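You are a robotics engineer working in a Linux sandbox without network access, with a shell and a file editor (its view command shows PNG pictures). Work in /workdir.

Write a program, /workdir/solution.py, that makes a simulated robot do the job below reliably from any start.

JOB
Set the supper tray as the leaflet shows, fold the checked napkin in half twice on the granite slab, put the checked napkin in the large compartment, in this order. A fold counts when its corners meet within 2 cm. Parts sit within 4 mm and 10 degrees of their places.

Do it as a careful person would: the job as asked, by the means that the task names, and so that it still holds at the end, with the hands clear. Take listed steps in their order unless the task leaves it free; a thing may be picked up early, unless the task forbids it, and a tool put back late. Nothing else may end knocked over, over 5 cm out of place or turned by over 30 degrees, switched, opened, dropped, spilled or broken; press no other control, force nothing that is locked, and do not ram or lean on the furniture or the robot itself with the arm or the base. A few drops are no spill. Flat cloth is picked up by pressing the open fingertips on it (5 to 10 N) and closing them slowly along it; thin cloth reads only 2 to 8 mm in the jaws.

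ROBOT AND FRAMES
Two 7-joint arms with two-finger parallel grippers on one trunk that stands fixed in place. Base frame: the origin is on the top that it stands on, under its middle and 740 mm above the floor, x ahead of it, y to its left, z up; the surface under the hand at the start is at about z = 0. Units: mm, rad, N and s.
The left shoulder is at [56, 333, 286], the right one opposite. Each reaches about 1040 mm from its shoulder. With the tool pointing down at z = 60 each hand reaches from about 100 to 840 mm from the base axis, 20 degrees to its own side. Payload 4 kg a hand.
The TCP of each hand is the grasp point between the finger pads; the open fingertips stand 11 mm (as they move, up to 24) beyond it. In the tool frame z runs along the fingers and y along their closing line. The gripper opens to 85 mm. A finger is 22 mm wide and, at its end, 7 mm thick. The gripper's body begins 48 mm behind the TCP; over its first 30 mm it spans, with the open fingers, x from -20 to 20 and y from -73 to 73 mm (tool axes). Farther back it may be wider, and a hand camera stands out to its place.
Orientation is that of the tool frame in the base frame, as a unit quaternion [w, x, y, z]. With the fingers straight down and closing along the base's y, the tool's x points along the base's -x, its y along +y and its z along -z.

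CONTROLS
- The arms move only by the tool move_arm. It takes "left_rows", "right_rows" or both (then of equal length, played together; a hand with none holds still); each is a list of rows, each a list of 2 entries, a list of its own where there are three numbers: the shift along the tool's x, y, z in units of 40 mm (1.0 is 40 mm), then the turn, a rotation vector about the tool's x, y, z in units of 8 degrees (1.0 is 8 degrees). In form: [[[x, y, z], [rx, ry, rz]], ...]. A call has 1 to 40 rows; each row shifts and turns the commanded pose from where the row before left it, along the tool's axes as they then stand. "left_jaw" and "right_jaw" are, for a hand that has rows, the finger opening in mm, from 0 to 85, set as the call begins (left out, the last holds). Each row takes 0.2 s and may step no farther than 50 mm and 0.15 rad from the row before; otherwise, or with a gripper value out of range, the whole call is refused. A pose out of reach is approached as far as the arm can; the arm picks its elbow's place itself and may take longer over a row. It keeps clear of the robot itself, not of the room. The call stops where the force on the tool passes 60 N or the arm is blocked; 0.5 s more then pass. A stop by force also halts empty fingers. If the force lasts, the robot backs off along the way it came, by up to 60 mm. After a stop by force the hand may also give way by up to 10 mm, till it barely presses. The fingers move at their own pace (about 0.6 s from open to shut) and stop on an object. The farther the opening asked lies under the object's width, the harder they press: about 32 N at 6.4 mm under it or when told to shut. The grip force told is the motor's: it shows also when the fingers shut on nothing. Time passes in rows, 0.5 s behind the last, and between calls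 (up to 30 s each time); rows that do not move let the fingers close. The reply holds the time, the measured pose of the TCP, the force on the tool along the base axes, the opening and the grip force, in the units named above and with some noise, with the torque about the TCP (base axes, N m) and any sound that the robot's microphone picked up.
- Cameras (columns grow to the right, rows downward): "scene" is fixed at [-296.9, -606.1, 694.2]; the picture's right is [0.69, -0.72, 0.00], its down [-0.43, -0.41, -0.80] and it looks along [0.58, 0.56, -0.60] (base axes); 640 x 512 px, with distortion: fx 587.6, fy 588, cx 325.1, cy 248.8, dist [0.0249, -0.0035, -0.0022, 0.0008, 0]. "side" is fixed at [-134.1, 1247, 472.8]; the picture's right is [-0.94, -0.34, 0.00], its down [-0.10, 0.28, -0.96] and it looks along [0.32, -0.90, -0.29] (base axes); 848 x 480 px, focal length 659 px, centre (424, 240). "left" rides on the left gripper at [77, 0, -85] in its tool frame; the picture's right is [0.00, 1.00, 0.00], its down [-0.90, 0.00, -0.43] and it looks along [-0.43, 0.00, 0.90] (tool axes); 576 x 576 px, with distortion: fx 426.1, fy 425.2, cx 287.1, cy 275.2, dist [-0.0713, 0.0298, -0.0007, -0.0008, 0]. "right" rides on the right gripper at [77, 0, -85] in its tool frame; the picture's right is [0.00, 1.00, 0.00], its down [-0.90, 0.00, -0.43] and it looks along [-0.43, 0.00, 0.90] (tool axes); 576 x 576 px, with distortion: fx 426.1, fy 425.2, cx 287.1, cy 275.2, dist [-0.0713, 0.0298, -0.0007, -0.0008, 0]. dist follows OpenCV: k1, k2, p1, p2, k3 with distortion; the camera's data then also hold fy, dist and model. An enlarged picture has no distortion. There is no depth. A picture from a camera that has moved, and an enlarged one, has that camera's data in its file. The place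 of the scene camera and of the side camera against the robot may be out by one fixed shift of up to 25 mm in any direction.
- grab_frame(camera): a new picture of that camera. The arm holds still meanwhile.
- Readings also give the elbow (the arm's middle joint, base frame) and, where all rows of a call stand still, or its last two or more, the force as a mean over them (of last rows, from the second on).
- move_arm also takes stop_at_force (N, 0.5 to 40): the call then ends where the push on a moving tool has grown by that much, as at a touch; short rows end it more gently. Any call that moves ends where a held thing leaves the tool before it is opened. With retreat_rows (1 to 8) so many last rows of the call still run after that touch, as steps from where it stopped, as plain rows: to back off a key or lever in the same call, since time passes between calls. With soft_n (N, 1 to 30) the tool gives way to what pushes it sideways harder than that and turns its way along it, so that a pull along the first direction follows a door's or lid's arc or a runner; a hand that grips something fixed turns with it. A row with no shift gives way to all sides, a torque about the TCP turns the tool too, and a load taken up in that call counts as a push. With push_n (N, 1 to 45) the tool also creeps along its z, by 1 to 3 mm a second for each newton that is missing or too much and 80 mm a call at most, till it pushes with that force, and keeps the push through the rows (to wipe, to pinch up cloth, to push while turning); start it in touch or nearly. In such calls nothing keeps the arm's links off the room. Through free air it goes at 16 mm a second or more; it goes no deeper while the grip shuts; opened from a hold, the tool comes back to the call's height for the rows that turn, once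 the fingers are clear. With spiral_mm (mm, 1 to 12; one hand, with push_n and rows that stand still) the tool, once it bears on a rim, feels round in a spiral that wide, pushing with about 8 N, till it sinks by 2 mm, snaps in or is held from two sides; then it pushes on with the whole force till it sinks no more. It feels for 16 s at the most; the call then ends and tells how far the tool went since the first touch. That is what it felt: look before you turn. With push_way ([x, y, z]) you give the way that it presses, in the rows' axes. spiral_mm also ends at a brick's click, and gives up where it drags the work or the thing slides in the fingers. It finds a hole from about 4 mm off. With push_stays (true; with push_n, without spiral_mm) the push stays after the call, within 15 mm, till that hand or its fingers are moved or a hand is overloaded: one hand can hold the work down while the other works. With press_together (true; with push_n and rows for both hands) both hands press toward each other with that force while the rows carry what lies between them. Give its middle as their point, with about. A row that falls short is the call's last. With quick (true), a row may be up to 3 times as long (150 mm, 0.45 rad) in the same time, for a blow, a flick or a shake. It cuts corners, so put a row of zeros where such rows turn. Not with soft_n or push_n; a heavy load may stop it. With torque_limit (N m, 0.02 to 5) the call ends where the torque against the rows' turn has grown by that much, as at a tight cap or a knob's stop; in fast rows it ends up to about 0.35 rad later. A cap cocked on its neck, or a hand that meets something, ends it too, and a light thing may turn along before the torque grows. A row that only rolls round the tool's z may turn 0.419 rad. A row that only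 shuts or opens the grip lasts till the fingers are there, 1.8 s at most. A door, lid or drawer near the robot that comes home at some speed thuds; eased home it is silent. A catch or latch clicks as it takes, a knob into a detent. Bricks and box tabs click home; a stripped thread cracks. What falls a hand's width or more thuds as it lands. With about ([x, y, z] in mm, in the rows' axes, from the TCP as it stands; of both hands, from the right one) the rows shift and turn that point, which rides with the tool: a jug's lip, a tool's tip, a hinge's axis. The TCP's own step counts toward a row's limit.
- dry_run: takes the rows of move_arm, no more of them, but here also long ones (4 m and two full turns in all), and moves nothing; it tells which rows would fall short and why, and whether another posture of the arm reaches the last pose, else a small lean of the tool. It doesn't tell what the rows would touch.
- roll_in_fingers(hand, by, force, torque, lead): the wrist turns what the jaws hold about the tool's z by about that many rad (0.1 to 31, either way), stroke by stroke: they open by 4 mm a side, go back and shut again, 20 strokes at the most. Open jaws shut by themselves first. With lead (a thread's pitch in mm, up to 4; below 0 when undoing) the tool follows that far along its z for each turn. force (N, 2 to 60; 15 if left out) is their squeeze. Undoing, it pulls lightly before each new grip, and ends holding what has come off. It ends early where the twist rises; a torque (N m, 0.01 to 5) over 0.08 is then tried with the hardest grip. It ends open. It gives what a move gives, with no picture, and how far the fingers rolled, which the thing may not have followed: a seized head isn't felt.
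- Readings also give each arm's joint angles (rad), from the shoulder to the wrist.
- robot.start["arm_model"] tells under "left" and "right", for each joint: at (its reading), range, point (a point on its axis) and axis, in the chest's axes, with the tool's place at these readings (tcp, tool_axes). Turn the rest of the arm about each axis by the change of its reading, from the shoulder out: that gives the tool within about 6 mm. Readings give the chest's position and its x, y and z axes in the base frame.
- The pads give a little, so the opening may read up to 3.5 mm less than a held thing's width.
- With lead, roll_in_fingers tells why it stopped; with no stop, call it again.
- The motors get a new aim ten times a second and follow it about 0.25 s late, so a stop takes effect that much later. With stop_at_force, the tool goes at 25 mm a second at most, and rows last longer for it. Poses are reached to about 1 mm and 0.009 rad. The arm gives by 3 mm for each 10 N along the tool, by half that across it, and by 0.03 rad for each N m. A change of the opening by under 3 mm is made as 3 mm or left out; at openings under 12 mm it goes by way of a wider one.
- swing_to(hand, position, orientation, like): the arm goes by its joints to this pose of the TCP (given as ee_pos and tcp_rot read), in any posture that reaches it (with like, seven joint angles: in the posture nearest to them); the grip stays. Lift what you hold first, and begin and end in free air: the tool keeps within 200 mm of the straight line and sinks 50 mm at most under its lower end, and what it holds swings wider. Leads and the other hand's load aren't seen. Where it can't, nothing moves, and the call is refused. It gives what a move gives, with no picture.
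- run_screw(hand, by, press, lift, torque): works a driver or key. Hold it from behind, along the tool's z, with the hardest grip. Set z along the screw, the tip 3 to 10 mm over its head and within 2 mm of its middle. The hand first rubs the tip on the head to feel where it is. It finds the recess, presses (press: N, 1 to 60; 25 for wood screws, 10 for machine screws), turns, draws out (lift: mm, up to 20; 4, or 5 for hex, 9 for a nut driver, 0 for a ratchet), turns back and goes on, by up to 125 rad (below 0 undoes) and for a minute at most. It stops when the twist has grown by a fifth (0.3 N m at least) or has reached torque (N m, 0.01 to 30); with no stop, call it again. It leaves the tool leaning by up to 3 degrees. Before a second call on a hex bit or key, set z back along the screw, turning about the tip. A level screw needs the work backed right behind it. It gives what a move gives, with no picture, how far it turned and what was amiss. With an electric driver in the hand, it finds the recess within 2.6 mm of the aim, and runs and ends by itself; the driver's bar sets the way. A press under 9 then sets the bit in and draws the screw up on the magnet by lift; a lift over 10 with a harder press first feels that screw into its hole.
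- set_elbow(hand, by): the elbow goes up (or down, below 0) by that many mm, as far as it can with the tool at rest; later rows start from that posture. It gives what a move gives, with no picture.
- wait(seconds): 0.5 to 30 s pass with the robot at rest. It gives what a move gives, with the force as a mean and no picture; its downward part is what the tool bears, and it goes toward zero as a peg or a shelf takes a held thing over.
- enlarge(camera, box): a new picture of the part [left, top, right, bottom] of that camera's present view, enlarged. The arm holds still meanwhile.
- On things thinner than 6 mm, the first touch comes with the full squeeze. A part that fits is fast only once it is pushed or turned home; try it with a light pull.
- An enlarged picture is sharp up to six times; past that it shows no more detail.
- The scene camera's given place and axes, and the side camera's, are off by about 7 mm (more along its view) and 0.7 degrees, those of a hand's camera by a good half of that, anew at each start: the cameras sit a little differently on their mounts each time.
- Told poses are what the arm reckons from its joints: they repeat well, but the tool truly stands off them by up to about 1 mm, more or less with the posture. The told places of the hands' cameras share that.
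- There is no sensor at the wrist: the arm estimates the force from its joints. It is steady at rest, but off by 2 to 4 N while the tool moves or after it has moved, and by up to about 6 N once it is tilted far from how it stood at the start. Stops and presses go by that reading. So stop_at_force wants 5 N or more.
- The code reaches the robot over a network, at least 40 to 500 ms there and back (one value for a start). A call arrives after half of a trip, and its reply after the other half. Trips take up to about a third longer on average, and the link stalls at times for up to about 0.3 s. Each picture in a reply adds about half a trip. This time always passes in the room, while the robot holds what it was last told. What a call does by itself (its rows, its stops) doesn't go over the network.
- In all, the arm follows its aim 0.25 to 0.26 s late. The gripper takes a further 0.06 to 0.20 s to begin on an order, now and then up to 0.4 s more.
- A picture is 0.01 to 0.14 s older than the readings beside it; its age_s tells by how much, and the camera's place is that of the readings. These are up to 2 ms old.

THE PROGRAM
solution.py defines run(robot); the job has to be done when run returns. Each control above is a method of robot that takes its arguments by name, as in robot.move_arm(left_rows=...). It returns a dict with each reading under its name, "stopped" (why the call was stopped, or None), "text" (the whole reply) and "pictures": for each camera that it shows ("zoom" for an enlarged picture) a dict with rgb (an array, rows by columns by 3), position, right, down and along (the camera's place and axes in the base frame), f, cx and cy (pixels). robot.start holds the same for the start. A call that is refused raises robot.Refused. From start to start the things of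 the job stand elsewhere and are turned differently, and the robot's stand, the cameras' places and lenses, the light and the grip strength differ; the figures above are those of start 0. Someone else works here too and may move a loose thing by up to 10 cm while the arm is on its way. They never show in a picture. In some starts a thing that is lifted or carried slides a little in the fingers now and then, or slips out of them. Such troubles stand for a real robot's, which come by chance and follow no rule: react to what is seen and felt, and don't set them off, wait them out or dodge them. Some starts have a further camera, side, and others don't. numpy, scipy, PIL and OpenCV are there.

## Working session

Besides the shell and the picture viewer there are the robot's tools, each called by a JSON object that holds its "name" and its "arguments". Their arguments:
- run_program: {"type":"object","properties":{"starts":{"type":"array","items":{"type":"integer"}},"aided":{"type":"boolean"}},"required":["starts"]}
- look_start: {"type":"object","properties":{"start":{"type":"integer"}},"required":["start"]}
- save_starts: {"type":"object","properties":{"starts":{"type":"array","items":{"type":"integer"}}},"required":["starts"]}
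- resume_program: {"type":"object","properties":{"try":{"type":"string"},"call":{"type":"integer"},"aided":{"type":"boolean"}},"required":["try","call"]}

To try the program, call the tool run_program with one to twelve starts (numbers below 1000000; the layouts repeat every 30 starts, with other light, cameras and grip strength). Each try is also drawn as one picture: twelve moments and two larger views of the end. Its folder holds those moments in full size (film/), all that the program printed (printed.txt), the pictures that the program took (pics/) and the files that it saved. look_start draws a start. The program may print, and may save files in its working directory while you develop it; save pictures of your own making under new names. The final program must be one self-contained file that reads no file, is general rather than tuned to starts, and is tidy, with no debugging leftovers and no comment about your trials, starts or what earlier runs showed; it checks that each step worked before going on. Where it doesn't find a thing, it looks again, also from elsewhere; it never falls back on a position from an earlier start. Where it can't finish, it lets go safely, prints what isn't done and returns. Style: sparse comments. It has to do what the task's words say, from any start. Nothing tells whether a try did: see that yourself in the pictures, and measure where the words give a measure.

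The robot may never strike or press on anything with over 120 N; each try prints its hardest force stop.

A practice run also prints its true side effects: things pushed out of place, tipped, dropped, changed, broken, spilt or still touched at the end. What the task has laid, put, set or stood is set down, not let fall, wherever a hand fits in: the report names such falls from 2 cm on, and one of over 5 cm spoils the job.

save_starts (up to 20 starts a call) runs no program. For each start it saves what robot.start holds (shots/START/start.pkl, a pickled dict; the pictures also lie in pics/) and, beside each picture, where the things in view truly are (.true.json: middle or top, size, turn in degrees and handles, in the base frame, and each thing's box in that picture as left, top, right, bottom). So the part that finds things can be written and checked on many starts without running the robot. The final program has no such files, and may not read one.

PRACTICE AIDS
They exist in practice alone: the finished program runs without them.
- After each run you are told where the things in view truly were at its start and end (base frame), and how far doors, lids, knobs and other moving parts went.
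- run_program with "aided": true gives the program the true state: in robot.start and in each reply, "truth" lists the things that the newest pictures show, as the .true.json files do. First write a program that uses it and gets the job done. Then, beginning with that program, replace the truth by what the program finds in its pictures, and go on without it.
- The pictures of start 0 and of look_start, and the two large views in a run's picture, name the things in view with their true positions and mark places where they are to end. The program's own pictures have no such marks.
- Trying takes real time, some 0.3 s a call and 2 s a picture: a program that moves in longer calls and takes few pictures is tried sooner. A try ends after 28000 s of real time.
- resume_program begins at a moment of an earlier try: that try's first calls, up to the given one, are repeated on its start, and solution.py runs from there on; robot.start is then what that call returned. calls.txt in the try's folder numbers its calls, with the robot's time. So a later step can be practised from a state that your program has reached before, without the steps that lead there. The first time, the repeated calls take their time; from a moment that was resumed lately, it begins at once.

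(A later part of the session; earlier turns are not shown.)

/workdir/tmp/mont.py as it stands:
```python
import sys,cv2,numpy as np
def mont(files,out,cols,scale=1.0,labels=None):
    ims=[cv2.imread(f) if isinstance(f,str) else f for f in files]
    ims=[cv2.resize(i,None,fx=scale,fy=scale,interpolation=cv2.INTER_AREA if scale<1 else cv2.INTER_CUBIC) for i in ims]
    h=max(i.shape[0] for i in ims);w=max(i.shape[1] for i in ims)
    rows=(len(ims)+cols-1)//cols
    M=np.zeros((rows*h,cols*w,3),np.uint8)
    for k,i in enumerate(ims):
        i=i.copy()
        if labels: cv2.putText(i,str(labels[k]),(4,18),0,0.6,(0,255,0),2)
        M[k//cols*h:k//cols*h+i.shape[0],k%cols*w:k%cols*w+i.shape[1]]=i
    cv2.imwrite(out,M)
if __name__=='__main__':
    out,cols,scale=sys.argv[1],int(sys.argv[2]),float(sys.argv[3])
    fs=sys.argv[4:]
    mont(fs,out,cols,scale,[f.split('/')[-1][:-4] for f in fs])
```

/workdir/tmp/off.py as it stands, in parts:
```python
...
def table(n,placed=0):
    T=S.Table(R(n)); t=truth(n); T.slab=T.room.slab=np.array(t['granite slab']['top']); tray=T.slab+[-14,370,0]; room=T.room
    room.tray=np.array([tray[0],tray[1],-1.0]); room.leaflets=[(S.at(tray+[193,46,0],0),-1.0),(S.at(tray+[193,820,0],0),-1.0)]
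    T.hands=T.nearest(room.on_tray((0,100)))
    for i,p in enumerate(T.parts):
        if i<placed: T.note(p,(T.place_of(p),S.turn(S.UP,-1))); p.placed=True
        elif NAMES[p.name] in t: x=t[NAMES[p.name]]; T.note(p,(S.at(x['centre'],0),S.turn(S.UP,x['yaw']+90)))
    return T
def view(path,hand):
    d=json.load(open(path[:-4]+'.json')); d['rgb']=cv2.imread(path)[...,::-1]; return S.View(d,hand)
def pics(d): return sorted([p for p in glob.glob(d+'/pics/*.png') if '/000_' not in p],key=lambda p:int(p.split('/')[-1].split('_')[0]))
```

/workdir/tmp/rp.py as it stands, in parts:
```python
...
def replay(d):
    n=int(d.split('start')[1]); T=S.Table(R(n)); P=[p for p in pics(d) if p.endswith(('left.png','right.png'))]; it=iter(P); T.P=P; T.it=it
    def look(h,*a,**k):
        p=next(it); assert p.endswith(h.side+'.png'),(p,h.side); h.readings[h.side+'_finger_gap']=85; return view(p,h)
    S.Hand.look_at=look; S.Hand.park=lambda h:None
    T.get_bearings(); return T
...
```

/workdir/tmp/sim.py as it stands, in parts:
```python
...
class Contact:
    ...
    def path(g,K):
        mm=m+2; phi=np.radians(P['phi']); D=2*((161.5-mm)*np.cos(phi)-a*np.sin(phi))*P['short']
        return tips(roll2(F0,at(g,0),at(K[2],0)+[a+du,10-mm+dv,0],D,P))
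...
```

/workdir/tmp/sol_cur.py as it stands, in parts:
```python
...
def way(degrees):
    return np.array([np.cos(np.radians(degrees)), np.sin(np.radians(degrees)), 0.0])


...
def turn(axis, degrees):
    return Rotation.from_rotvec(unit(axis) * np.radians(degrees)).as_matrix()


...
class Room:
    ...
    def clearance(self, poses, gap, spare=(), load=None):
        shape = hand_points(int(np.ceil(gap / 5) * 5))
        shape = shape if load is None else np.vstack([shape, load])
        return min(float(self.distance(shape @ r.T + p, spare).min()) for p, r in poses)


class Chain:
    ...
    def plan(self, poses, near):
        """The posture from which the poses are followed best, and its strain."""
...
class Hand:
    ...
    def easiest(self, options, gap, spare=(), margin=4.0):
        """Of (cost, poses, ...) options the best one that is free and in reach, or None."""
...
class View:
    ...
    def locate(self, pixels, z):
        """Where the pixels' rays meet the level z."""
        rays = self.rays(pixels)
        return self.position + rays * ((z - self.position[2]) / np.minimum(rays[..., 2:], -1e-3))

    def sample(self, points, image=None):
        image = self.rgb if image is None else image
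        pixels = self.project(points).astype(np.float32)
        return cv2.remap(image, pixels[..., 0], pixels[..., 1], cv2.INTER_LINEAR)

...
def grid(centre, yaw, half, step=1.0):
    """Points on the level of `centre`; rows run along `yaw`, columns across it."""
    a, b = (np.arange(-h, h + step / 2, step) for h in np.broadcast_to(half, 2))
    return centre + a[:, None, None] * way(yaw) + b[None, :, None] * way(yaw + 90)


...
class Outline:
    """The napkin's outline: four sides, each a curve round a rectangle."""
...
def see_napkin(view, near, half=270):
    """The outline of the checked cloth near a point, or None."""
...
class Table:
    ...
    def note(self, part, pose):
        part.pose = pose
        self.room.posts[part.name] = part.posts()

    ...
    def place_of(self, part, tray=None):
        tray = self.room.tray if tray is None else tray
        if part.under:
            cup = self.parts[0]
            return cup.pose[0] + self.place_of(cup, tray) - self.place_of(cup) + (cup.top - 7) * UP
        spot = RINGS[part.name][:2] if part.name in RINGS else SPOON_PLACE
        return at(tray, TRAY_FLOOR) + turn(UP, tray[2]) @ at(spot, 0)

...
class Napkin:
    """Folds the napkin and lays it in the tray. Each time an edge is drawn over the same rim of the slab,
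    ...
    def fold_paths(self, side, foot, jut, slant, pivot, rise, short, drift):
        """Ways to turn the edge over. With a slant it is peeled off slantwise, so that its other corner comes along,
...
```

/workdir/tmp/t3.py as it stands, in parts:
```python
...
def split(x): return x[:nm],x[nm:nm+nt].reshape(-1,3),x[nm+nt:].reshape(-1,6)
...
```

View /workdir/tmp/m1.png

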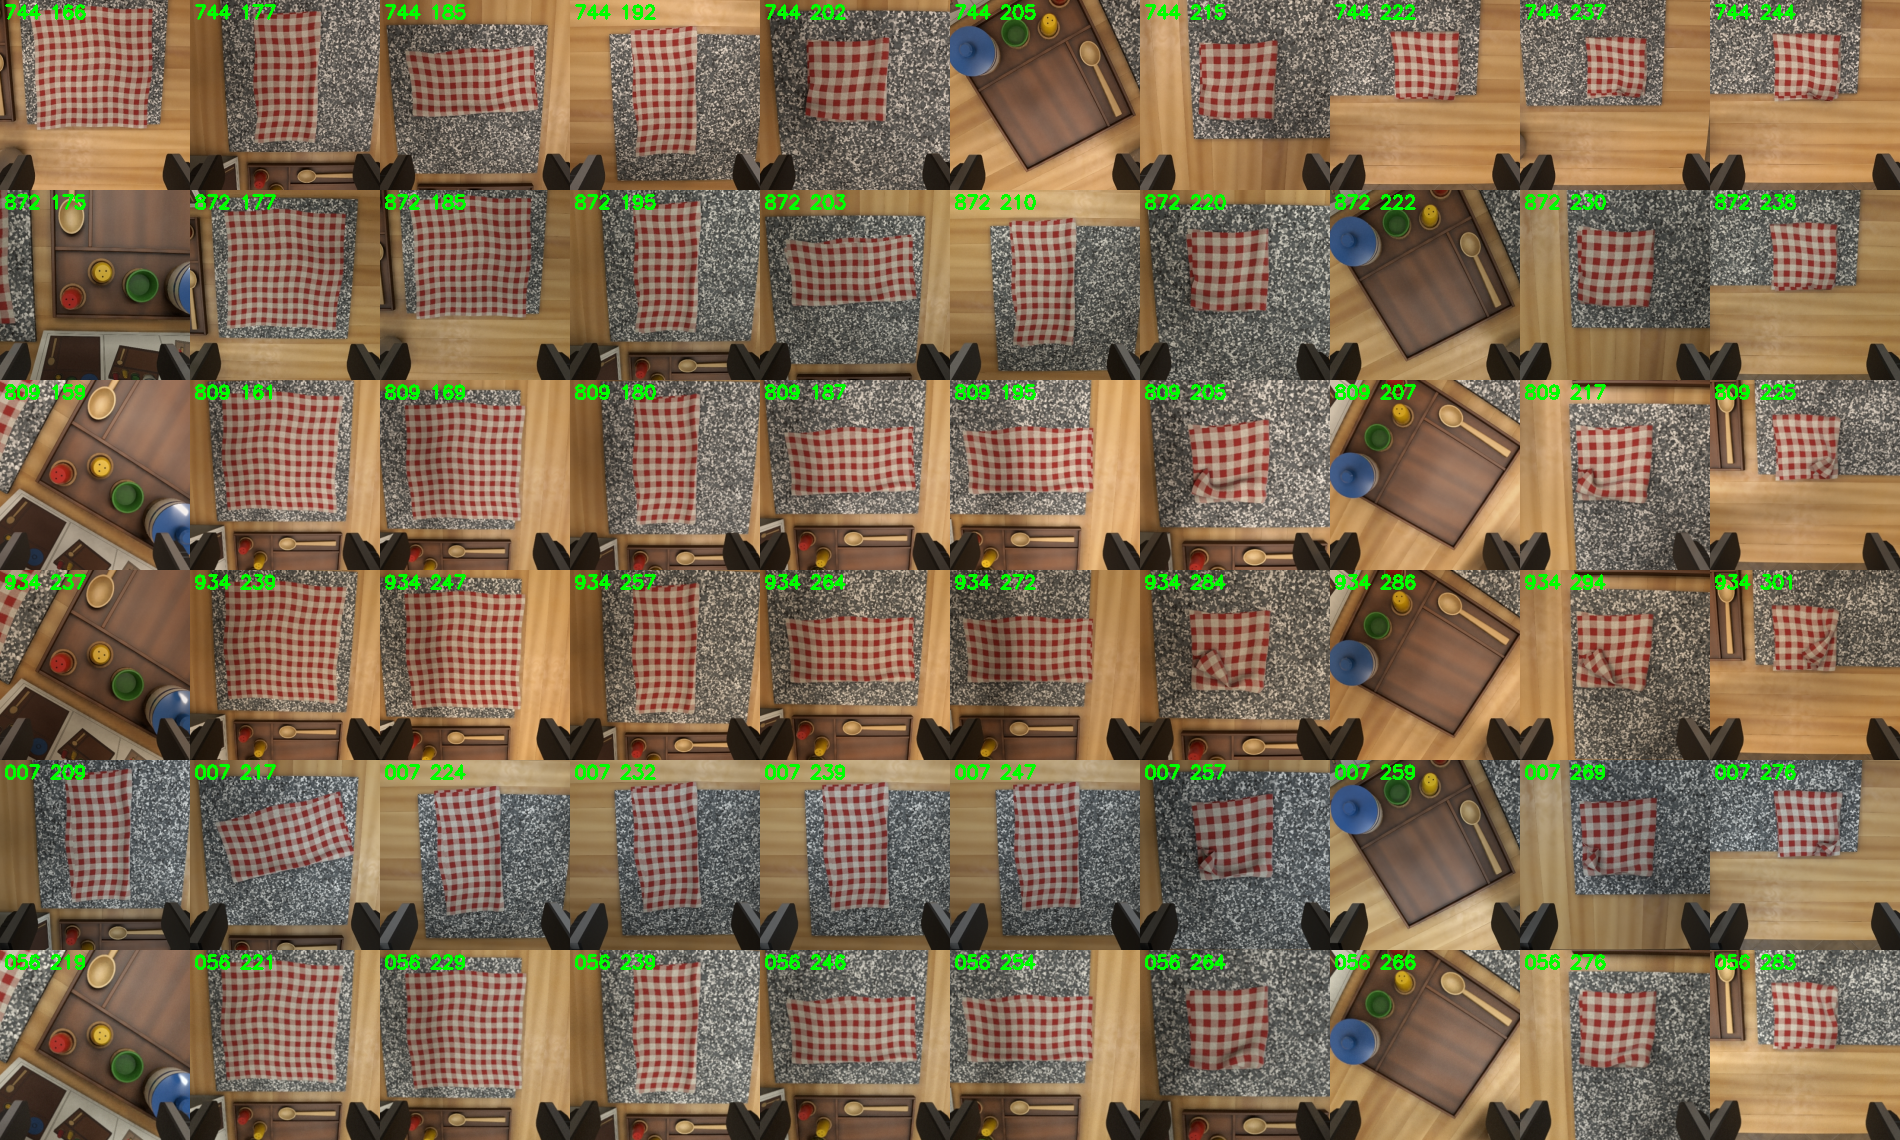

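```bash
cd /workdir; sed -n '/^class Room/,/^class Chain/p' dev/a_motion.py; grep -n "leaflet" dev/[b-h]_*.py; cat tmp/off.py; cat tmp/rp.py; for d in 074_start100809 074_start100934 074_start101056 074_start101007; do echo $d; python - <<E
L=[l.split() for l in open('runs/$d/calls.txt') if l[0].isdigit()]
t=[float(l[1]) for l in L]
print(' '.join('%s%.1f'%({'move_arm':'','grab_frame':'G','swing_to':'S'}.get(l[3],l[3]),b-a) for l,a,b in list(zip(L[1:],t,t[1:]))[-62:-22]))
E
done;  for d in 073_start18879 073_start19004 073_start18723; do echo $d; python - <<E
L=[l.split() for l in open('runs/$d/calls.txt') if l[0].isdigit()]
t=[float(l[1]) for l in L]
print(' '.join('%s%.1f'%({'move_arm':'','grab_frame':'G','swing_to':'S'}.get(l[3],l[3]),b-a) for l,a,b in list(zip(L[1:],t,t[1:]))[-66:-26]))
E
done
```

```text
class Room:
    """What the hands have to keep clear of."""

    def __init__(self):
        self.posts = {"trunk": [((0, 0), 52, 115), ((48, 11), 26, 115), ((48, -11), 26, 115), ((-50, 0), 70, 900)]}
        self.leaflets = []
        self.tray = self.slab = self.clutter = None

    def on_tray(self, xy, z=0.0):
        return at(self.tray, z) + turn(UP, self.tray[2]) @ at(xy, 0)

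    def level(self, point):
        return TRAY_FLOOR * np.all(np.abs((point - at(self.tray, 0)) @ turn(UP, self.tray[2]))[:2] < TRAY[:2])

    def over_tray(self, points):
        """The distance to the tray's walls."""
        local = (points - at(self.tray, 0)) @ turn(UP, self.tray[2])
        aside = np.min([np.maximum(np.abs(local[..., 0] - x) - a, np.abs(local[..., 1] - y) - b)
                        for x, y, a, b in WALLS], axis=0)
        return np.maximum(aside, local[..., 2] - TRAY[2])

    def uneven(self, points):
        """Whether a wall or a ring lies under any of the points."""
        flat = points * [1, 1, 0]
        rings = [np.linalg.norm(flat - self.on_tray(ring), axis=1) - ring[2] for ring in RINGS.values()]
        return np.min([self.over_tray(flat), *rings]) < 3

    def distance(self, points, spare=()):
        x, y, z = points[..., 0], points[..., 1], points[..., 2]
        found = [np.maximum(np.hypot(x - place[0], y - place[1]) - radius, z - top)
                 for name, posts in self.posts.items() if name not in spare for place, radius, top in posts]
        for foot, yaw in self.leaflets:
            back, aside = (points - foot) @ way(yaw), np.abs((points - foot) @ way(yaw + 90))
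            found += [np.maximum.reduce([0.44 * z - 0.9 * back, aside - LEAFLET - 6, z - 268]) - 6, 185 - back]
        if self.tray is not None and "tray" not in spare:
            local = np.abs((points - at(self.tray, 0)) @ turn(UP, self.tray[2]))
            found.append(np.maximum.reduce([local[..., 0] - TRAY[0], local[..., 1] - TRAY[1], z - TRAY[2]]))
        if self.clutter is not None and "clutter" not in spare:
            corner, step, away = self.clutter
            cells = np.clip(np.rint((points[..., :2] - corner) / step).astype(int), 0, np.array(away.shape) - 1)
            found.append(np.maximum(away[cells[..., 0], cells[..., 1]], z - CLUTTER_TOP))
        found.append(z + 999 if "table" in spare else z - 11)
        return np.minimum.reduce(found)

    def clearance(self, poses, gap, spare=(), load=None):
        shape = hand_points(int(np.ceil(gap / 5) * 5))
        shape = shape if load is None else np.vstack([shape, load])
        return min(float(self.distance(shape @ r.T + p, spare).min()) for p, r in poses)


class Chain:
dev/b_view.py:197:def spot_leaflets(views, tray, known=()):
dev/b_view.py:198:    """The feet of the leaflets that stand behind the tray: the middle and the way they face from."""
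dev/b_view.py:199:    found = [(0.46, *leaflet) for leaflet in known]
dev/b_view.py:212:    leaflets = []
dev/b_view.py:214:        if score > 0.45 and all(norm(foot - other[0]) > 2 * LEAFLET for other in leaflets):
dev/b_view.py:215:            leaflets.append((foot, yaw))
dev/b_view.py:216:    return leaflets
dev/f_table.py:63:        """Finds the tray, the leaflets, the napkin and the parts from high above."""
dev/f_table.py:71:        room.leaflets, room.slab = spot_leaflets(views, room.tray), spot_napkin(views)
dev/f_table.py:72:        if room.slab is None or not room.leaflets:
dev/f_table.py:73:            raise Trouble("the napkin or the leaflet wasn't found")
dev/f_table.py:78:        room.leaflets = spot_leaflets([view for view in views if view.hand.calibrated], room.tray, room.leaflets)
dev/g_napkin.py:154:                toward_leaflet = max(way(yaw - self.room.tray[2])[0], 0.1)
dev/g_napkin.py:155:                tilt = min(tilt, lean / toward_leaflet)
"""offline helpers: rebuild a Table from a shot and recorded pictures"""
import pickle,sys,os,json,glob,importlib.util,numpy as np,cv2
np.set_printoptions(precision=1,suppress=True,linewidth=200)
src=''.join(open(f).read() for f in sorted(glob.glob('/workdir/dev/[a-h]_*.py')))
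open('/workdir/tmp/sol_cur.py','w').write(src)
spec=importlib.util.spec_from_file_location('sol','/workdir/tmp/sol_cur.py'); S=importlib.util.module_from_spec(spec); spec.loader.exec_module(S)
NAMES = dict(cup='soup cup', cover='soup cup cover', dish='relish dish', salt='salt pot', pepper='pepper pot', spoon='beech soup spoon')
class R:
    class Refused(Exception): pass
    def __init__(s,n): s.start=pickle.load(open('/workdir/shots/%d/start.pkl'%(n%30),'rb'))
def truth(n): return {t['name']:t for c in ('right','left','scene','side') if os.path.exists('/workdir/shots/%d/pics/000_%s.true.json'%(n%30,c)) for t in json.load(open('/workdir/shots/%d/pics/000_%s.true.json'%(n%30,c)))['things']}
def table(n,placed=0):
    T=S.Table(R(n)); t=truth(n); T.slab=T.room.slab=np.array(t['granite slab']['top']); tray=T.slab+[-14,370,0]; room=T.room
    room.tray=np.array([tray[0],tray[1],-1.0]); room.leaflets=[(S.at(tray+[193,46,0],0),-1.0),(S.at(tray+[193,820,0],0),-1.0)]
    T.hands=T.nearest(room.on_tray((0,100)))
    for i,p in enumerate(T.parts):
        if i<placed: T.note(p,(T.place_of(p),S.turn(S.UP,-1))); p.placed=True
        elif NAMES[p.name] in t: x=t[NAMES[p.name]]; T.note(p,(S.at(x['centre'],0),S.turn(S.UP,x['yaw']+90)))
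    return T
def view(path,hand):
    d=json.load(open(path[:-4]+'.json')); d['rgb']=cv2.imread(path)[...,::-1]; return S.View(d,hand)
def pics(d): return sorted([p for p in glob.glob(d+'/pics/*.png') if '/000_' not in p],key=lambda p:int(p.split('/')[-1].split('_')[0]))
"""replay the survey of an unaided run from its pictures"""
from off import *
import time
def replay(d):
    n=int(d.split('start')[1]); T=S.Table(R(n)); P=[p for p in pics(d) if p.endswith(('left.png','right.png'))]; it=iter(P); T.P=P; T.it=it
    def look(h,*a,**k):
        p=next(it); assert p.endswith(h.side+'.png'),(p,h.side); h.readings[h.side+'_finger_gap']=85; return view(p,h)
    S.Hand.look_at=look; S.Hand.park=lambda h:None
    T.get_bearings(); return T
def cmap(T,path):
    c,st,away=T.room.clutter; im=cv2.cvtColor(np.clip(away*2,0,255).astype(np.uint8),cv2.COLOR_GRAY2BGR)
    for name,ps in T.room.posts.items():
        for p,r,t in ps: cv2.circle(im,(int((p[1]-c[1])/st),int((p[0]-c[0])/st)),int(r/st),(0,0,255),1)
    cv2.imwrite(path,cv2.resize(im[::-1,::-1],None,fx=2,fy=2))
if __name__=='__main__':
    T=replay(glob.glob('/workdir/runs/%s_start%s'%(sys.argv[1],sys.argv[2]))[0]); print(T.room.tray,[(p.name,p.pose[0]) for p in T.parts], T.room.leaflets)
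    cmap(T,'m1.png'); cup=T.parts[0]
    for h in T.hands: print(h.side,h.chain.base,len(S.grips(h,cup)))
    for g in T.goals(cup):
        t=time.time(); m=S.plan_move(T.hands,cup,*g,[]); print(g[0][0],m and m.hand.side,'%.1f'%(time.time()-t))
074_start100809
G0.2 5.4 1.8 4.1 1.4 7.9 1.4 1.6 3.5 G0.2 3.5 1.3 1.4 3.6 1.2 4.2 G0.3 5.0 1.4 1.4 2.2 1.2 4.5 G0.2 5.0 1.7 4.2 1.4 5.5 1.4 1.6 3.0 G0.3 3.4 G0.3 2.8 S5.8 2.6 1.4 1.4
074_start100934
G0.1 4.0 1.7 3.0 1.2 7.8 1.3 1.4 3.3 G0.1 3.1 1.2 1.2 3.9 1.0 4.1 G0.1 4.8 1.3 1.2 2.0 1.1 4.2 G0.1 2.0 S3.9 3.0 1.6 3.3 1.2 5.7 1.0 1.4 3.1 G0.2 3.2 G0.1 4.5 1.3 1.2
074_start101056
G0.1 4.1 1.6 3.2 1.2 7.8 1.0 1.6 3.2 G0.1 3.2 1.2 1.2 3.4 1.0 4.3 G0.1 4.6 1.2 1.2 2.0 1.0 4.1 G0.1 3.9 1.6 3.2 1.2 5.4 1.2 1.5 3.1 G0.1 3.2 G0.1 2.5 S5.6 2.4 1.2 1.3
074_start101007
G0.1 3.6 1.9 1.2 1.4 1.0 2.7 G0.1 3.1 1.2 1.2 1.4 1.0 2.7 G0.1 3.1 1.2 1.2 1.4 1.1 2.6 G0.1 5.8 1.6 3.2 1.2 5.5 1.2 1.6 2.8 G0.1 4.4 G0.1 6.3 1.0 1.2 5.8 1.1 2.3 S3.1
073_start18879
2.8 1.6 3.2 1.1 7.8 1.0 1.4 3.2 G0.1 3.0 1.2 1.1 3.8 1.0 4.1 G0.0 4.6 1.2 1.2 2.0 1.0 4.2 G0.1 4.3 1.6 3.1 1.2 5.6 0.9 1.4 3.0 G0.1 3.2 G0.1 2.6 S5.0 2.4 1.2 1.1 5.8
073_start19004
3.2 1.9 3.4 1.4 8.1 1.4 1.7 3.6 G0.3 3.6 1.7 1.4 3.6 1.3 4.3 G0.4 5.1 1.5 1.4 2.2 1.2 4.3 G0.4 4.2 1.8 3.5 1.4 5.9 1.2 1.6 3.2 G0.4 3.6 G0.3 3.0 S5.5 2.6 1.4 1.5 6.0
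073_start18723
3.3 1.1 8.6 2.1 1.5 3.6 G0.2 3.2 1.3 1.3 3.8 1.1 4.2 G0.2 4.9 1.2 1.3 2.1 1.1 2.7 G0.2 5.8 1.7 3.3 1.3 5.6 1.6 1.6 2.7 G0.2 4.6 G0.1 6.4 1.4 1.4 5.9 1.8 2.4 S3.3 1.8
```

```bash
cd /workdir; cat tmp/mock.py; for s in 18879 19004 18723; do awk '/LOC one/{f=1} /LOC two/{f=0} f' runs/073_start$s/log.txt | sed 's/ F \[.*gap/ gap/; s/ real.*//' | cut -c1-200 | grep -v grab_frame | tail -9 | head -7; done
```

```text
import pickle,sys,os,importlib.util,numpy as np,json,cv2,time
from scipy.spatial.transform import Rotation
spec=importlib.util.spec_from_file_location('solution','/workdir/solution.py')
os.makedirs('/workdir/tmp/mk_start%s'%sys.argv[1],exist_ok=True); os.chdir('/workdir/tmp/mk_start%s'%sys.argv[1]); open('log.txt','w').close()
S=importlib.util.module_from_spec(spec); spec.loader.exec_module(S)
class Robot:
    class Refused(Exception): pass
    def __init__(s,n):
        s.start=pickle.load(open('/workdir/shots/%d/start.pkl'%(n%30),'rb')); s.r=dict(s.start); s.ch={h:S.Chain(s.start,h) for h in('left','right')}; s.n=0
        s.t0=list({t['name']:t for c in ('right','left','scene','side') for t in json.load(open('/workdir/shots/%d/pics/000_%s.true.json'%(n%30,c)))['things']}.values()); s.held=None
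        s.c=np.array([t for t in s.t0 if t['name']=='checked napkin'][0]['own_corners']); s.start['truth']=s.truth(); s.rows=0; s.mid=s.c.mean(0); s.size=np.array([161.,161.]); s.yaw=0
    def truth(s):
        out=[dict(t) for t in s.t0]
        for t in out:
            if t['name']=='checked napkin': t['own_corners']=s.c.tolist()
        return out
    def out(s,text=""):
        s.c[:,2]=30 if os.environ.get("UP") else s.c[:,2]
        s.r.update(text=text,stopped=None,truth=s.truth()); return dict(s.r)
    def put(s,h,p,R,q):
        x,y,z,w=Rotation.from_matrix(R).as_quat(); s.r[h+'_ee_pos']=p.round(1).tolist(); s.r[h+'_tcp_rot']=[w,x,y,z]; s.r[h+'_joint angles']=q.tolist()
    def move_arm(s,**k):
        for h in('left','right'):
            if h+'_rows' not in k: continue
            p=np.array(s.r[h+'_ee_pos'])
            w,x,y,z=s.r[h+'_tcp_rot']; R=Rotation.from_quat([x,y,z,w]).as_matrix()
            W={'soup cup':5,'soup cup cover':22,'relish dish':51,'salt pot':31,'pepper pot':31,'beech soup spoon':12}
            near=min((t for t in s.t0 if t['name'] in W),key=lambda t:abs(np.linalg.norm((t['centre']-p-15*R[:,2])[:2])-39*(t['name']=='soup cup')))
            if s.held and k.get(h+'_jaw',0)>5:
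                t=s.held[0]; z0=66 if 'cover' in t['name'] else 6; t['centre'][2]=z0+t['size'][2]/2; t['foot_top_z']=[z0,z0+t['size'][2]]; s.held=None; s.r[h+'_finger_gap']=k[h+'_jaw']
            elif k.get(h+'_jaw',9)<5 and np.linalg.norm(near['centre']-p)<75:
                s.held=(near,R.T@(near['centre']-p),near['yaw']-S.heading(R[:,1])); s.r[h+'_finger_gap']=W[near['name']]
            elif h+'_jaw' in k:
                if s.r[h+'_finger_gap']>5 and k[h+'_jaw']<5: s.g=p
                if s.r[h+'_finger_gap']<5 and k[h+'_jaw']>5 and p[2]<80:
                    d=(p-s.g)[:2]; ax=int(abs(d[1])>abs(d[0])); sg=np.sign(d[ax]); c=s.c.copy()
                    if s.n<2:
                        for i in range(4):
                            if (c[i,ax]-c[:,ax].mean())*sg<0:
                                j=min((j for j in range(4) if (c[j,ax]-c[:,ax].mean())*sg>0),key=lambda j:abs(c[j,1-ax]-c[i,1-ax])); s.c[i]=c[j]
                        s.mid[ax]+=sg*81; s.size[ax]/=2
                    else: s.mid[:2]=p[:2]+80*S.unit(S.at(R[:,2],0))[:2]
                    s.n+=1
                s.r[h+'_finger_gap']=max(k[h+'_jaw'],(1.6,2.0,2.9)[min(s.n,2)])
            w,x,y,z=s.r[h+'_tcp_rot']; R=Rotation.from_quat([x,y,z,w]).as_matrix(); q=np.array([s.r[h+'_joint angles']])
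            assert 1<=len(k[h+'_rows'])<=40
            for d,r in k[h+'_rows']:
                assert np.linalg.norm(d)*40<=50*(1+2*k.get("quick",0)) and np.linalg.norm(r)*8<=8.6*(1+2*k.get("quick",0)); s.rows+=1
                p=p+R@np.array(d)*40; R=R@Rotation.from_rotvec(np.radians(8*np.array(r))).as_matrix(); q,_,_=s.ch[h].approach(q,(p,R),3)
            if k.get('push_n') and s.r[h+'_finger_gap']>60:
                p0=np.array(s.r[h+'_ee_pos']); a=sum(r[2] for d,r in k[h+'_rows'])*-8; T=S.turn(S.UP,a); s.c=(s.c-p0)@T.T+p0+(p-p0)*[1,1,0]; s.mid=T@(s.mid-p0)+p0+(p-p0)*[1,1,0]
                s.yaw+=a
                if abs(s.yaw)>60: q4=round(s.yaw/90); s.yaw-=90*q4; s.size=s.size[::-1].copy() if q4%2 else s.size
            s.put(h,p,R,q[0])
            if s.held: t=s.held[0]; t['centre']=(p+R@s.held[1]).tolist(); t['yaw']=s.held[2]+S.heading(R[:,1])
        return s.out()
    def swing_to(s,hand,position,orientation,like):
        w,x,y,z=orientation; s.put(hand,np.array(position),Rotation.from_quat([x,y,z,w]).as_matrix(),np.array(like)); return s.out()
    def grab_frame(s,camera): return {'pictures':{camera:s.start['pictures'].get(camera)},'truth':s.truth(),'text':''}
    def enlarge(s,camera,box): return {'pictures':{'zoom':s.start['pictures'].get(camera)},'truth':s.truth(),'text':''}
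R=Robot(int(sys.argv[1]))
def fake(view,near,half=270):
    ce=R.mid.copy(); sz=R.size
    O=S.Outline(ce,R.yaw,[np.array([ce+sz[k%2]*S.way(R.yaw+90*k)+t*S.way(R.yaw+90*k+90) for t in np.arange(-sz[1-k%2]+12,sz[1-k%2]-12,3)]) for k in range(4)]); O.whole=True; return O
os.environ["MOCK"]="1"; S.see_rim=lambda v,near,n,reach:(S.at([t for t in R.t0 if t["name"]=="granite slab"][0]["top"],0)-193*n,n)
S.see_napkin=fake; S.fit_tray=lambda v,p,m,*c,**k:(p,m,1.0)
t=time.time(); S.run(R); print('cpu %.1f rows %d'%(time.time()-t,R.rows),end=' ')
104.7 move_arm right {'right_rows': 12, 'right_jaw': 24.0} -> [150.2, -755.9, 85.3] gap 24.0 0.0 q [-1.61, 0.78, 0.34, 1.9, -1.07, 1.15, 1.12] 
106.3 move_arm right {'right_rows': 5} -> [150.8, -754.4, 31.1] gap 24.0 0.1 q [-1.64, 0.9, 0.3, 1.9, -1.16, 1.08, 1.23] 
109.4 move_arm right {'right_rows': 13} -> [173.9, -755.9, 39.6] gap 24.0 0.0 q [-1.59, 0.87, 0.3, 1.91, -1.16, 1.06, 1.18] 
110.6 move_arm right {'right_rows': 1, 'right_jaw': 0.0} -> [174.0, -756.0, 39.7] gap 2.0 25.9 q [-1.59, 0.87, 0.3, 1.91, -1.16, 1.06, 1.18] 
LOC shut 2.0
116.2 move_arm right {'right_rows': 24} -> [485.1, -752.5, 48.6] gap 2.0 25.5 q [-0.43, 1.33, 0.83, 0.61, -0.42, 1.69, -0.67] 
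117.1 move_arm right {'right_rows': 1, 'right_jaw': 22.0} -> [485.2, -752.5, 48.6] gap 21.9 0.0 q [-0.43, 1.33, 0.83, 0.61, -0.42, 1.69, -0.67] 
116.2 move_arm right {'right_rows': 12, 'right_jaw': 24.0} -> [150.1, -771.3, 84.4] gap 24.4 0.1 q [-1.58, 0.8, 0.39, 1.85, -1.09, 1.19, 1.09] 
118.0 move_arm right {'right_rows': 5} -> [149.5, -772.1, 30.6] gap 24.4 0.1 q [-1.6, 0.92, 0.35, 1.85, -1.17, 1.12, 1.2] 
121.5 move_arm right {'right_rows': 13} -> [173.2, -772.8, 40.8] gap 24.4 0.0 q [-1.56, 0.89, 0.34, 1.86, -1.18, 1.11, 1.15] 
122.9 move_arm right {'right_rows': 1, 'right_jaw': 0.0} -> [173.6, -772.4, 40.9] gap 2.0 22.0 q [-1.56, 0.89, 0.34, 1.86, -1.18, 1.11, 1.16] 
LOC shut 2.0
128.8 move_arm right {'right_rows': 24} -> [481.0, -765.9, 47.5] gap 2.0 22.3 q [-0.44, 1.34, 0.86, 0.6, -0.42, 1.67, -0.62] 
130.0 move_arm right {'right_rows': 1, 'right_jaw': 22.0} -> [480.5, -766.2, 47.2] gap 22.1 0.0 q [-0.44, 1.34, 0.86, 0.6, -0.42, 1.67, -0.62] 
126.5 move_arm right {'right_rows': 20, 'right_jaw': 24.0} -> [148.4, -659.4, 85.8] gap 23.9 0.0 q [-1.81, 0.66, 0.16, 2.2, -1.04, 0.94, 1.27] 
128.2 move_arm right {'right_rows': 5} -> [148.3, -660.0, 30.7] gap 23.9 0.0 q [-1.83, 0.82, 0.12, 2.2, -1.16, 0.86, 1.44] 
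131.5 move_arm right {'right_rows': 13} -> [172.7, -661.0, 40.6] gap 23.9 0.0 q [-1.78, 0.79, 0.09, 2.22, -1.2, 0.84, 1.41] 
132.8 move_arm right {'right_rows': 1, 'right_jaw': 0.0} -> [172.6, -661.1, 40.8] gap 2.0 27.3 q [-1.79, 0.79, 0.09, 2.22, -1.21, 0.84, 1.43] 
LOC shut 2.0
138.4 move_arm right {'right_rows': 24} -> [482.5, -652.6, 46.8] gap 2.0 27.5 q [-0.18, 1.21, 0.86, 1.02, -0.44, 1.51, -0.65] 
140.0 move_arm right {'right_rows': 1, 'right_jaw': 22.0} -> [482.3, -652.5, 46.7] gap 22.0 0.1 q [-0.18, 1.21, 0.86, 1.02, -0.44, 1.51, -0.65] 
```

```bash
cd /workdir/tmp; cat > lean.py <<'E'
from rp import *
def chosen(T,y):
    N=S.Napkin(T); H=N.hand=[h for h in T.hands if h.side=='right'][0]; N.level=11.5
    N.inward,N.aside=S.way(-1),S.way(89); ce=np.array([178-10.5+161,y+4,0.]); sz=np.array([161.,80.])
    N.outline=S.Outline(ce,-1,[np.array([ce+sz[k%2]*S.way(-1+90*k)+t*S.way(-1+90*k+90) for t in np.arange(-sz[1-k%2]+12,sz[1-k%2]-12,3)]) for k in range(4)])
    foot=np.array([178.,y+3,0]); O=N.fold_paths(-N.aside,foot,10.5,0,0,44,5,-2); b=H.easiest(O,24,('table','clutter'))
    out=[]
    for o,(flip,lean) in zip(O,S.product((90,-90),(40,34,28,22))):
        out.append('%s%d/%d c%.2f cl%d st%.2f t%d'%('*' if o is b else '',flip,lean,o[0],T.room.clearance(o[1],24,('table','clutter')),H.chain.plan(o[1],H.joints)[1],np.degrees(np.arccos(-o[1][-2][1][2,2]))))
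    return ' | '.join(out)
for s,y in ((100809,-756),(100934,-765),(101007,-660),(101056,-756),(100744,-660),(100872,-660)):
    T=replay(glob.glob('/workdir/runs/074_start%d'%s)[0])
    for p in T.parts: T.note(p,(T.place_of(p),S.turn(S.UP,-1)))
    print(s,T.room.leaflets); print('  ',chosen(T,y))
for s,y in ((9,-756),(3,-660)): T=table(s); print(s,T.room.leaflets); print('  ',chosen(T,y))
E
time python lean.py
```

```text
100809 [(array([ 552.6, -391.4,    0. ]), np.float64(-0.9735643572529256)), (array([543.8, 391.6,   0. ]), np.float64(-1.0672016614307371))]
   *90/40 c0.16 cl4 st0.46 t30 | 90/34 c0.32 cl13 st0.45 t29 | 90/28 c0.44 cl26 st0.44 t26 | 90/22 c0.60 cl50 st0.34 t22 | -90/40 c0.16 cl4 st1.07 t30 | -90/34 c0.32 cl13 st1.07 t29 | -90/28 c0.44 cl26 st1.07 t26 | -90/22 c0.60 cl49 st1.07 t22
100934 [(array([ 551.1, -391.2,    0. ]), np.float64(-1.1239685460070004)), (array([541.4, 387.7,   0. ]), np.float64(-1.2038736733876416))]
   90/40 c0.18 cl3 st0.46 t30 | *90/34 c0.33 cl11 st0.44 t28 | 90/28 c0.46 cl25 st0.42 t25 | 90/22 c0.60 cl45 st0.37 t22 | -90/40 c0.18 cl3 st1.07 t30 | -90/34 c0.33 cl11 st1.07 t28 | -90/28 c0.46 cl25 st1.07 t25 | -90/22 c0.60 cl45 st1.07 t22
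101007 [(array([ 552.2, -173.4,    0. ]), np.float64(-0.6070851519457237)), (array([546.7, 601.4,   0. ]), np.float64(-0.4161212076763938))]
   90/40 c0.00 cl-14 st0.54 t37 | 90/34 c0.20 cl2 st0.40 t34 | *90/28 c0.40 cl31 st0.27 t28 | 90/22 c0.60 cl65 st0.15 t22 | -90/40 c0.00 cl-14 st1.06 t37 | -90/34 c0.20 cl2 st1.06 t34 | -90/28 c0.40 cl31 st1.06 t28 | -90/22 c0.60 cl65 st1.06 t22
101056 [(array([ 550.8, -389.2,    0. ]), np.float64(-1.4161849357363985)), (array([548.3, 396. ,   0. ]), np.float64(-1.513986723626087))]
   90/40 c0.16 cl0 st0.47 t31 | *90/34 c0.31 cl7 st0.46 t29 | 90/28 c0.44 cl21 st0.44 t26 | 90/22 c0.60 cl45 st0.34 t22 | -90/40 c0.16 cl0 st1.07 t31 | -90/34 c0.31 cl7 st1.07 t29 | -90/28 c0.44 cl21 st1.07 t26 | -90/22 c0.60 cl45 st1.07 t22
100744 [(array([ 551.8, -174.6,    0. ]), np.float64(-0.6562472444412986)), (array([548. , 604.6,   0. ]), np.float64(-0.6353644573060651))]
   90/40 c0.00 cl-17 st0.54 t37 | 90/34 c0.20 cl0 st0.40 t34 | *90/28 c0.40 cl28 st0.27 t28 | 90/22 c0.60 cl62 st0.15 t22 | -90/40 c0.00 cl-17 st1.06 t37 | -90/34 c0.20 cl0 st1.06 t34 | -90/28 c0.40 cl28 st1.06 t28 | -90/22 c0.60 cl62 st1.06 t22
100872 [(array([ 551.7, -178.9,    0. ]), np.float64(-1.3146246322413506)), (array([549.8, 611.4,   0. ]), np.float64(0.7093712155917169))]
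   90/40 c0.00 cl-11 st0.54 t37 | *90/34 c0.20 cl6 st0.40 t34 | 90/28 c0.40 cl35 st0.27 t28 | 90/22 c0.60 cl68 st0.15 t22 | -90/40 c0.00 cl-11 st1.06 t37 | -90/34 c0.20 cl6 st1.06 t34 | -90/28 c0.40 cl35 st1.06 t28 | -90/22 c0.60 cl68 st1.06 t22
9 [(array([ 550., -390.,    0.]), -1.0), (array([550., 384.,   0.]), -1.0)]
   *90/40 c0.16 cl12 st0.46 t30 | 90/34 c0.32 cl20 st0.45 t29 | 90/28 c0.44 cl34 st0.44 t26 | 90/22 c0.60 cl58 st0.34 t21 | -90/40 c0.16 cl12 st1.07 t30 | -90/34 c0.32 cl20 st1.07 t29 | -90/28 c0.44 cl34 st1.07 t26 | -90/22 c0.60 cl46 st1.07 t21
3 [(array([ 550., -177.,    0.]), -1.0), (array([550., 597.,   0.]), -1.0)]
   90/40 c0.00 cl-23 st0.54 t37 | 90/34 c0.20 cl-6 st0.40 t34 | *90/28 c0.40 cl22 st0.27 t27 | 90/22 c0.60 cl56 st0.15 t22 | -90/40 c0.00 cl-23 st1.06 t37 | -90/34 c0.20 cl-6 st1.06 t34 | -90/28 c0.40 cl22 st1.06 t27 | -90/22 c0.60 cl56 st1.06 t22
real	0m56.749s
user	0m54.606s
sys	0m3.320s
```

```bash
cd /workdir/tmp; for s in 18879 19004 18723; do ls ../runs/073_start$s/pics | grep right.png | tr '\n' ' '; echo; done; cat > pq.py <<'E'
"""top-down crops: pq.py cols half run:start:picno,picno"""
from off import *
from mont import mont
ims=[];lb=[]; half=int(sys.argv[2])
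for a in sys.argv[3:]:
    r,s,ks=a.split(':'); d=glob.glob('/workdir/runs/%s_start%s'%(r,s))[0]; P=[p for p in pics(d) if p.endswith('right.png')]; T=table(int(s)); H=[h for h in T.hands if h.side=='right'][0]
    for k in ks.split(','):
        p=P[int(k)] if k[0]=='-' else [p for p in P if int(os.path.basename(p)[:3])==int(k)][0]; v=view(p,H)
        o=S.see_napkin(v,v.locate(v.centre-[0,40],11)); g=S.grid(o.centre,180,half,1); im=v.sample(g)[...,::-1].copy(); im=cv2.convertScaleAbs(im,alpha=1.2)
        for c in o.corners: cv2.circle(im,(int((g[0,0,1]-c[1])),int((g[0,0,0]-c[0]))),3,(255,0,0),-1)
        ims.append(im); lb.append('%s %s %s'%(s[-3:],os.path.basename(p)[:3],o.size.round()))
mont(ims,'/workdir/tmp/m1.png',int(sys.argv[1]),1,lb)
E
python pq.py 5 180 074:100809:180,195,205 074:100934:257,272,284 074:101007:209,247,257 073:18879:-9,-7,-6 073:19004:-9,-7,-6 2>&1 | tail -3
```

```text
000_right.png 006_right.png 008_right.png 011_right.png 013_right.png 022_right.png 038_right.png 047_right.png 056_right.png 067_right.png 070_right.png 081_right.png 090_right.png 108_right.png 
000_right.png 006_right.png 008_right.png 012_right.png 014_right.png 023_right.png 039_right.png 049_right.png 058_right.png 070_right.png 073_right.png 084_right.png 093_right.png 111_right.png 
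000_right.png 006_right.png 008_right.png 011_right.png 013_right.png 026_right.png 035_right.png 048_right.png 057_right.png 066_right.png 077_right.png 080_right.png 091_right.png 099_right.png 121_right.png 
```

View /workdir/tmp/m1.png

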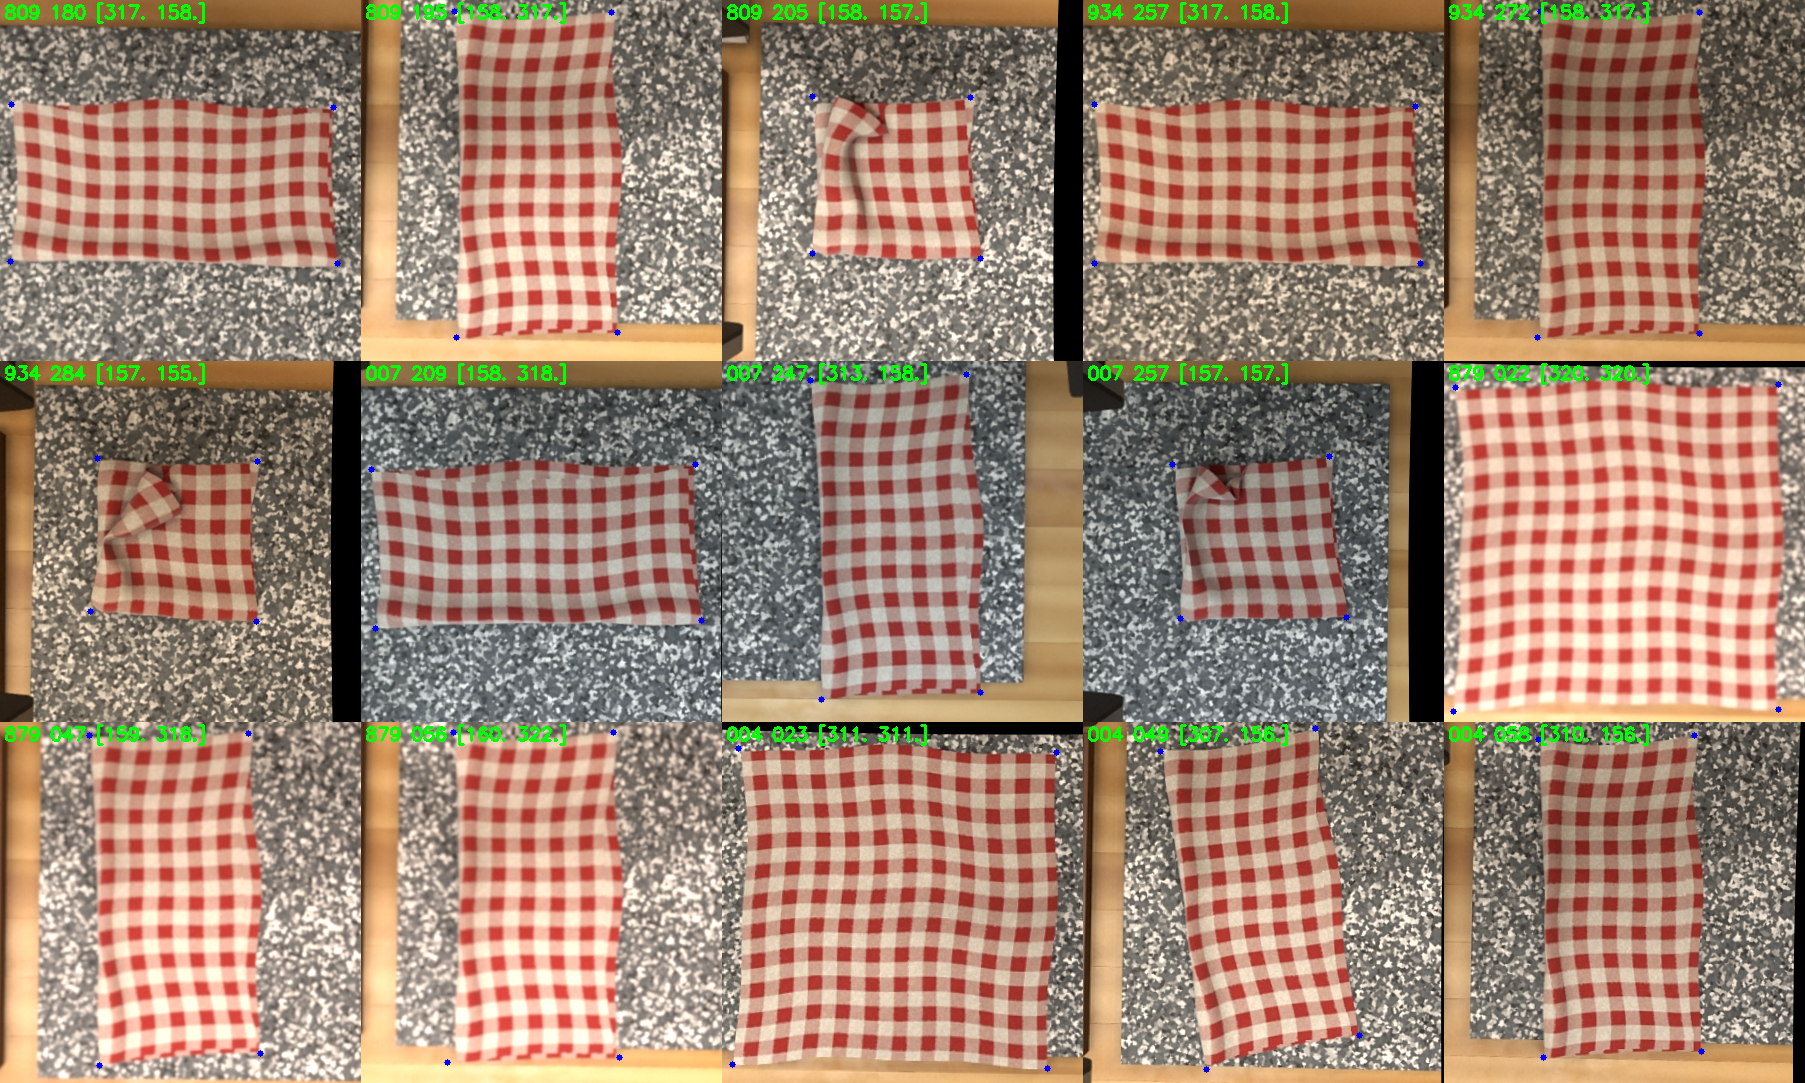

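```bash
cd /workdir; grep -H "LOC two" runs/0{65,66,67,69,70,71,73}_*/log.txt | grep FLAP | cut -c1-120; for n in 070 071; do f=$(ls -d runs/${n}_* | head -1); sed -n '/^def second\|^def run(robot):$/,$p' $f/solution.py | tail -14; done; diff <(sed -n '/^class Napkin/,/^def run/p' runs/073_start18879/solution.py | head -175) <(sed -n '/^class Napkin/,/^def run/p' solution.py | head -175) | head -40;  cd tmp; python tagm.py 073 6 300 two
```

```text
runs/065_start16441/log.txt:LOC two [1, 2] [4, -6] [-1, 1] sp 9 t65 {'FLAP': 1, 'size': [160, 159]}
runs/069_start17406/log.txt:LOC two [3, 3] [8, -1] [6, 10] sp 12 t69 {'FLAP': 1, 'size': [162, 158]}
runs/069_start17512/log.txt:LOC two [1, 9] [5, -3] [6, 3] sp 13 t42 {'FLAP': 1, 'size': [158, 159]}
runs/069_start17596/log.txt:LOC two [5, 7] [8, 1] [8, 12] sp 14 t70 {'FLAP': 1, 'size': [163, 157]}
runs/073_start18845/log.txt:LOC two [2, 7] [5, -4] [7, 6] sp 11 t39 {'FLAP': 1, 'size': [159, 160]}
    try:
        N.survey(); side = -N.aside
        paths = partial(N.fold_paths, side, slant=32, pivot=77, rise=48, short=8, drift=1)
        N.carry(paths, side, inset=45, jut=10.5, press=35, jaw=24, gaps=(1.1, 1.95))
        N.level = CLOTH + 2; N.look(N.centre + 80 * N.inward); N.expect(0.5, 1)
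        side = -N.aside
        N.swivel(side, 60)
        paths = partial(N.fold_paths, side, **{k: V[k] for k in 'slant pivot rise short drift'.split()})
        N.carry(paths, side, inset=V['inset'], jut=10.5, press=48, jaw=24, gaps=(1.75, 2.5))
        N.look(N.centre + 80 * N.inward, 380); N.expect(0.5, 0.5)
        T.find_tray(N.hand); N.swivel(N.inward, 80)
        N.carry(N.lay_paths, -side, inset=V['lay'], jut=12.5, press=48, jaw=40, gaps=(2.45, 4.2), step=16, spare=("tray",))
        N.look(N.room.on_tray(COMPARTMENT), 330); N.expect(0.5, 0.5)
    except Trouble as e: log('LOC trouble', e)
    try:
        N.survey(); side = -N.aside
        paths = partial(N.fold_paths, side, slant=32, pivot=77, rise=48, short=8, drift=1)
        N.carry(paths, side, inset=45, jut=10.5, press=35, jaw=24, gaps=(1.1, 1.95))
        N.level = CLOTH + 2; N.look(N.centre + 80 * N.inward); N.expect(0.5, 1)
        side = -N.aside
        N.swivel(side, 60)
        paths = partial(N.fold_paths, side, **{k: V[k] for k in 'slant pivot rise short drift'.split()})
        N.carry(paths, side, inset=V['inset'], jut=10.5, press=48, jaw=24, gaps=(1.75, 2.5))
        N.look(N.centre + 80 * N.inward, 380); N.expect(0.5, 0.5)
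        T.find_tray(N.hand); N.swivel(N.inward, 80)
        N.carry(N.lay_paths, -side, inset=V['lay'], jut=12.5, press=48, jaw=40, gaps=(2.45, 4.2), step=16, spare=("tray",))
        N.look(N.room.on_tray(COMPARTMENT), 330); N.expect(0.5, 0.5)
    except Trouble as e: log('LOC trouble', e)
147c147,148
<         """Ways to let the folded napkin hang plumb from its loose edges and trail it into the compartment."""
---
>         """Ways to let the folded napkin hang from its loose edges and trail it into the compartment.
>         The wrist leans ahead throughout, so that the free corners don't flop back onto its top."""
153c154
<                     for far, z, tilt in ((46, 60, 22), (72, 95, 8), (115, 145, 0), (135, 190, 0), (135, 255, 0))]
---
>                     for far, z, tilt in ((44, 60, 34), (69, 97, 25), (110, 148, 16), (130, 192, 12), (130, 255, 12))]
155,156c156,157
<                     for far, z, tilt in ((185, 255, 0), (185, 190, 0), (140, 146, 0), (100, 108, 0), (63, 72, 3),
<                                          (30, 40, 12), (9, 22, 22), (0, 14, 28))]
---
>                     for far, z, tilt in ((185, 255, 12), (185, 190, 12), (140, 146, 10), (100, 108, 8), (63, 72, 8),
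>                                          (30, 40, 13), (9, 22, 22), (0, 14, 28))]
172c173
<         side, (short, drift) = -self.aside, (2, -1.5) if self.in_front else (15, 1.5)
---
>         side, (inset, rise, short, drift) = -self.aside, (76, 44, 5, -2) if self.in_front else (68, 52, 15, 1.5)
174,175c175
<         paths = partial(self.fold_paths, side, slant=0, pivot=0, rise=52, short=short, drift=drift)
<         self.carry(paths, side, inset=68, jut=10.5, press=48, jaw=24, gaps=(1.75, 2.5))
---
>         paths = partial(self.fold_paths, side, slant=0, pivot=0, rise=rise, short=short, drift=drift)
```

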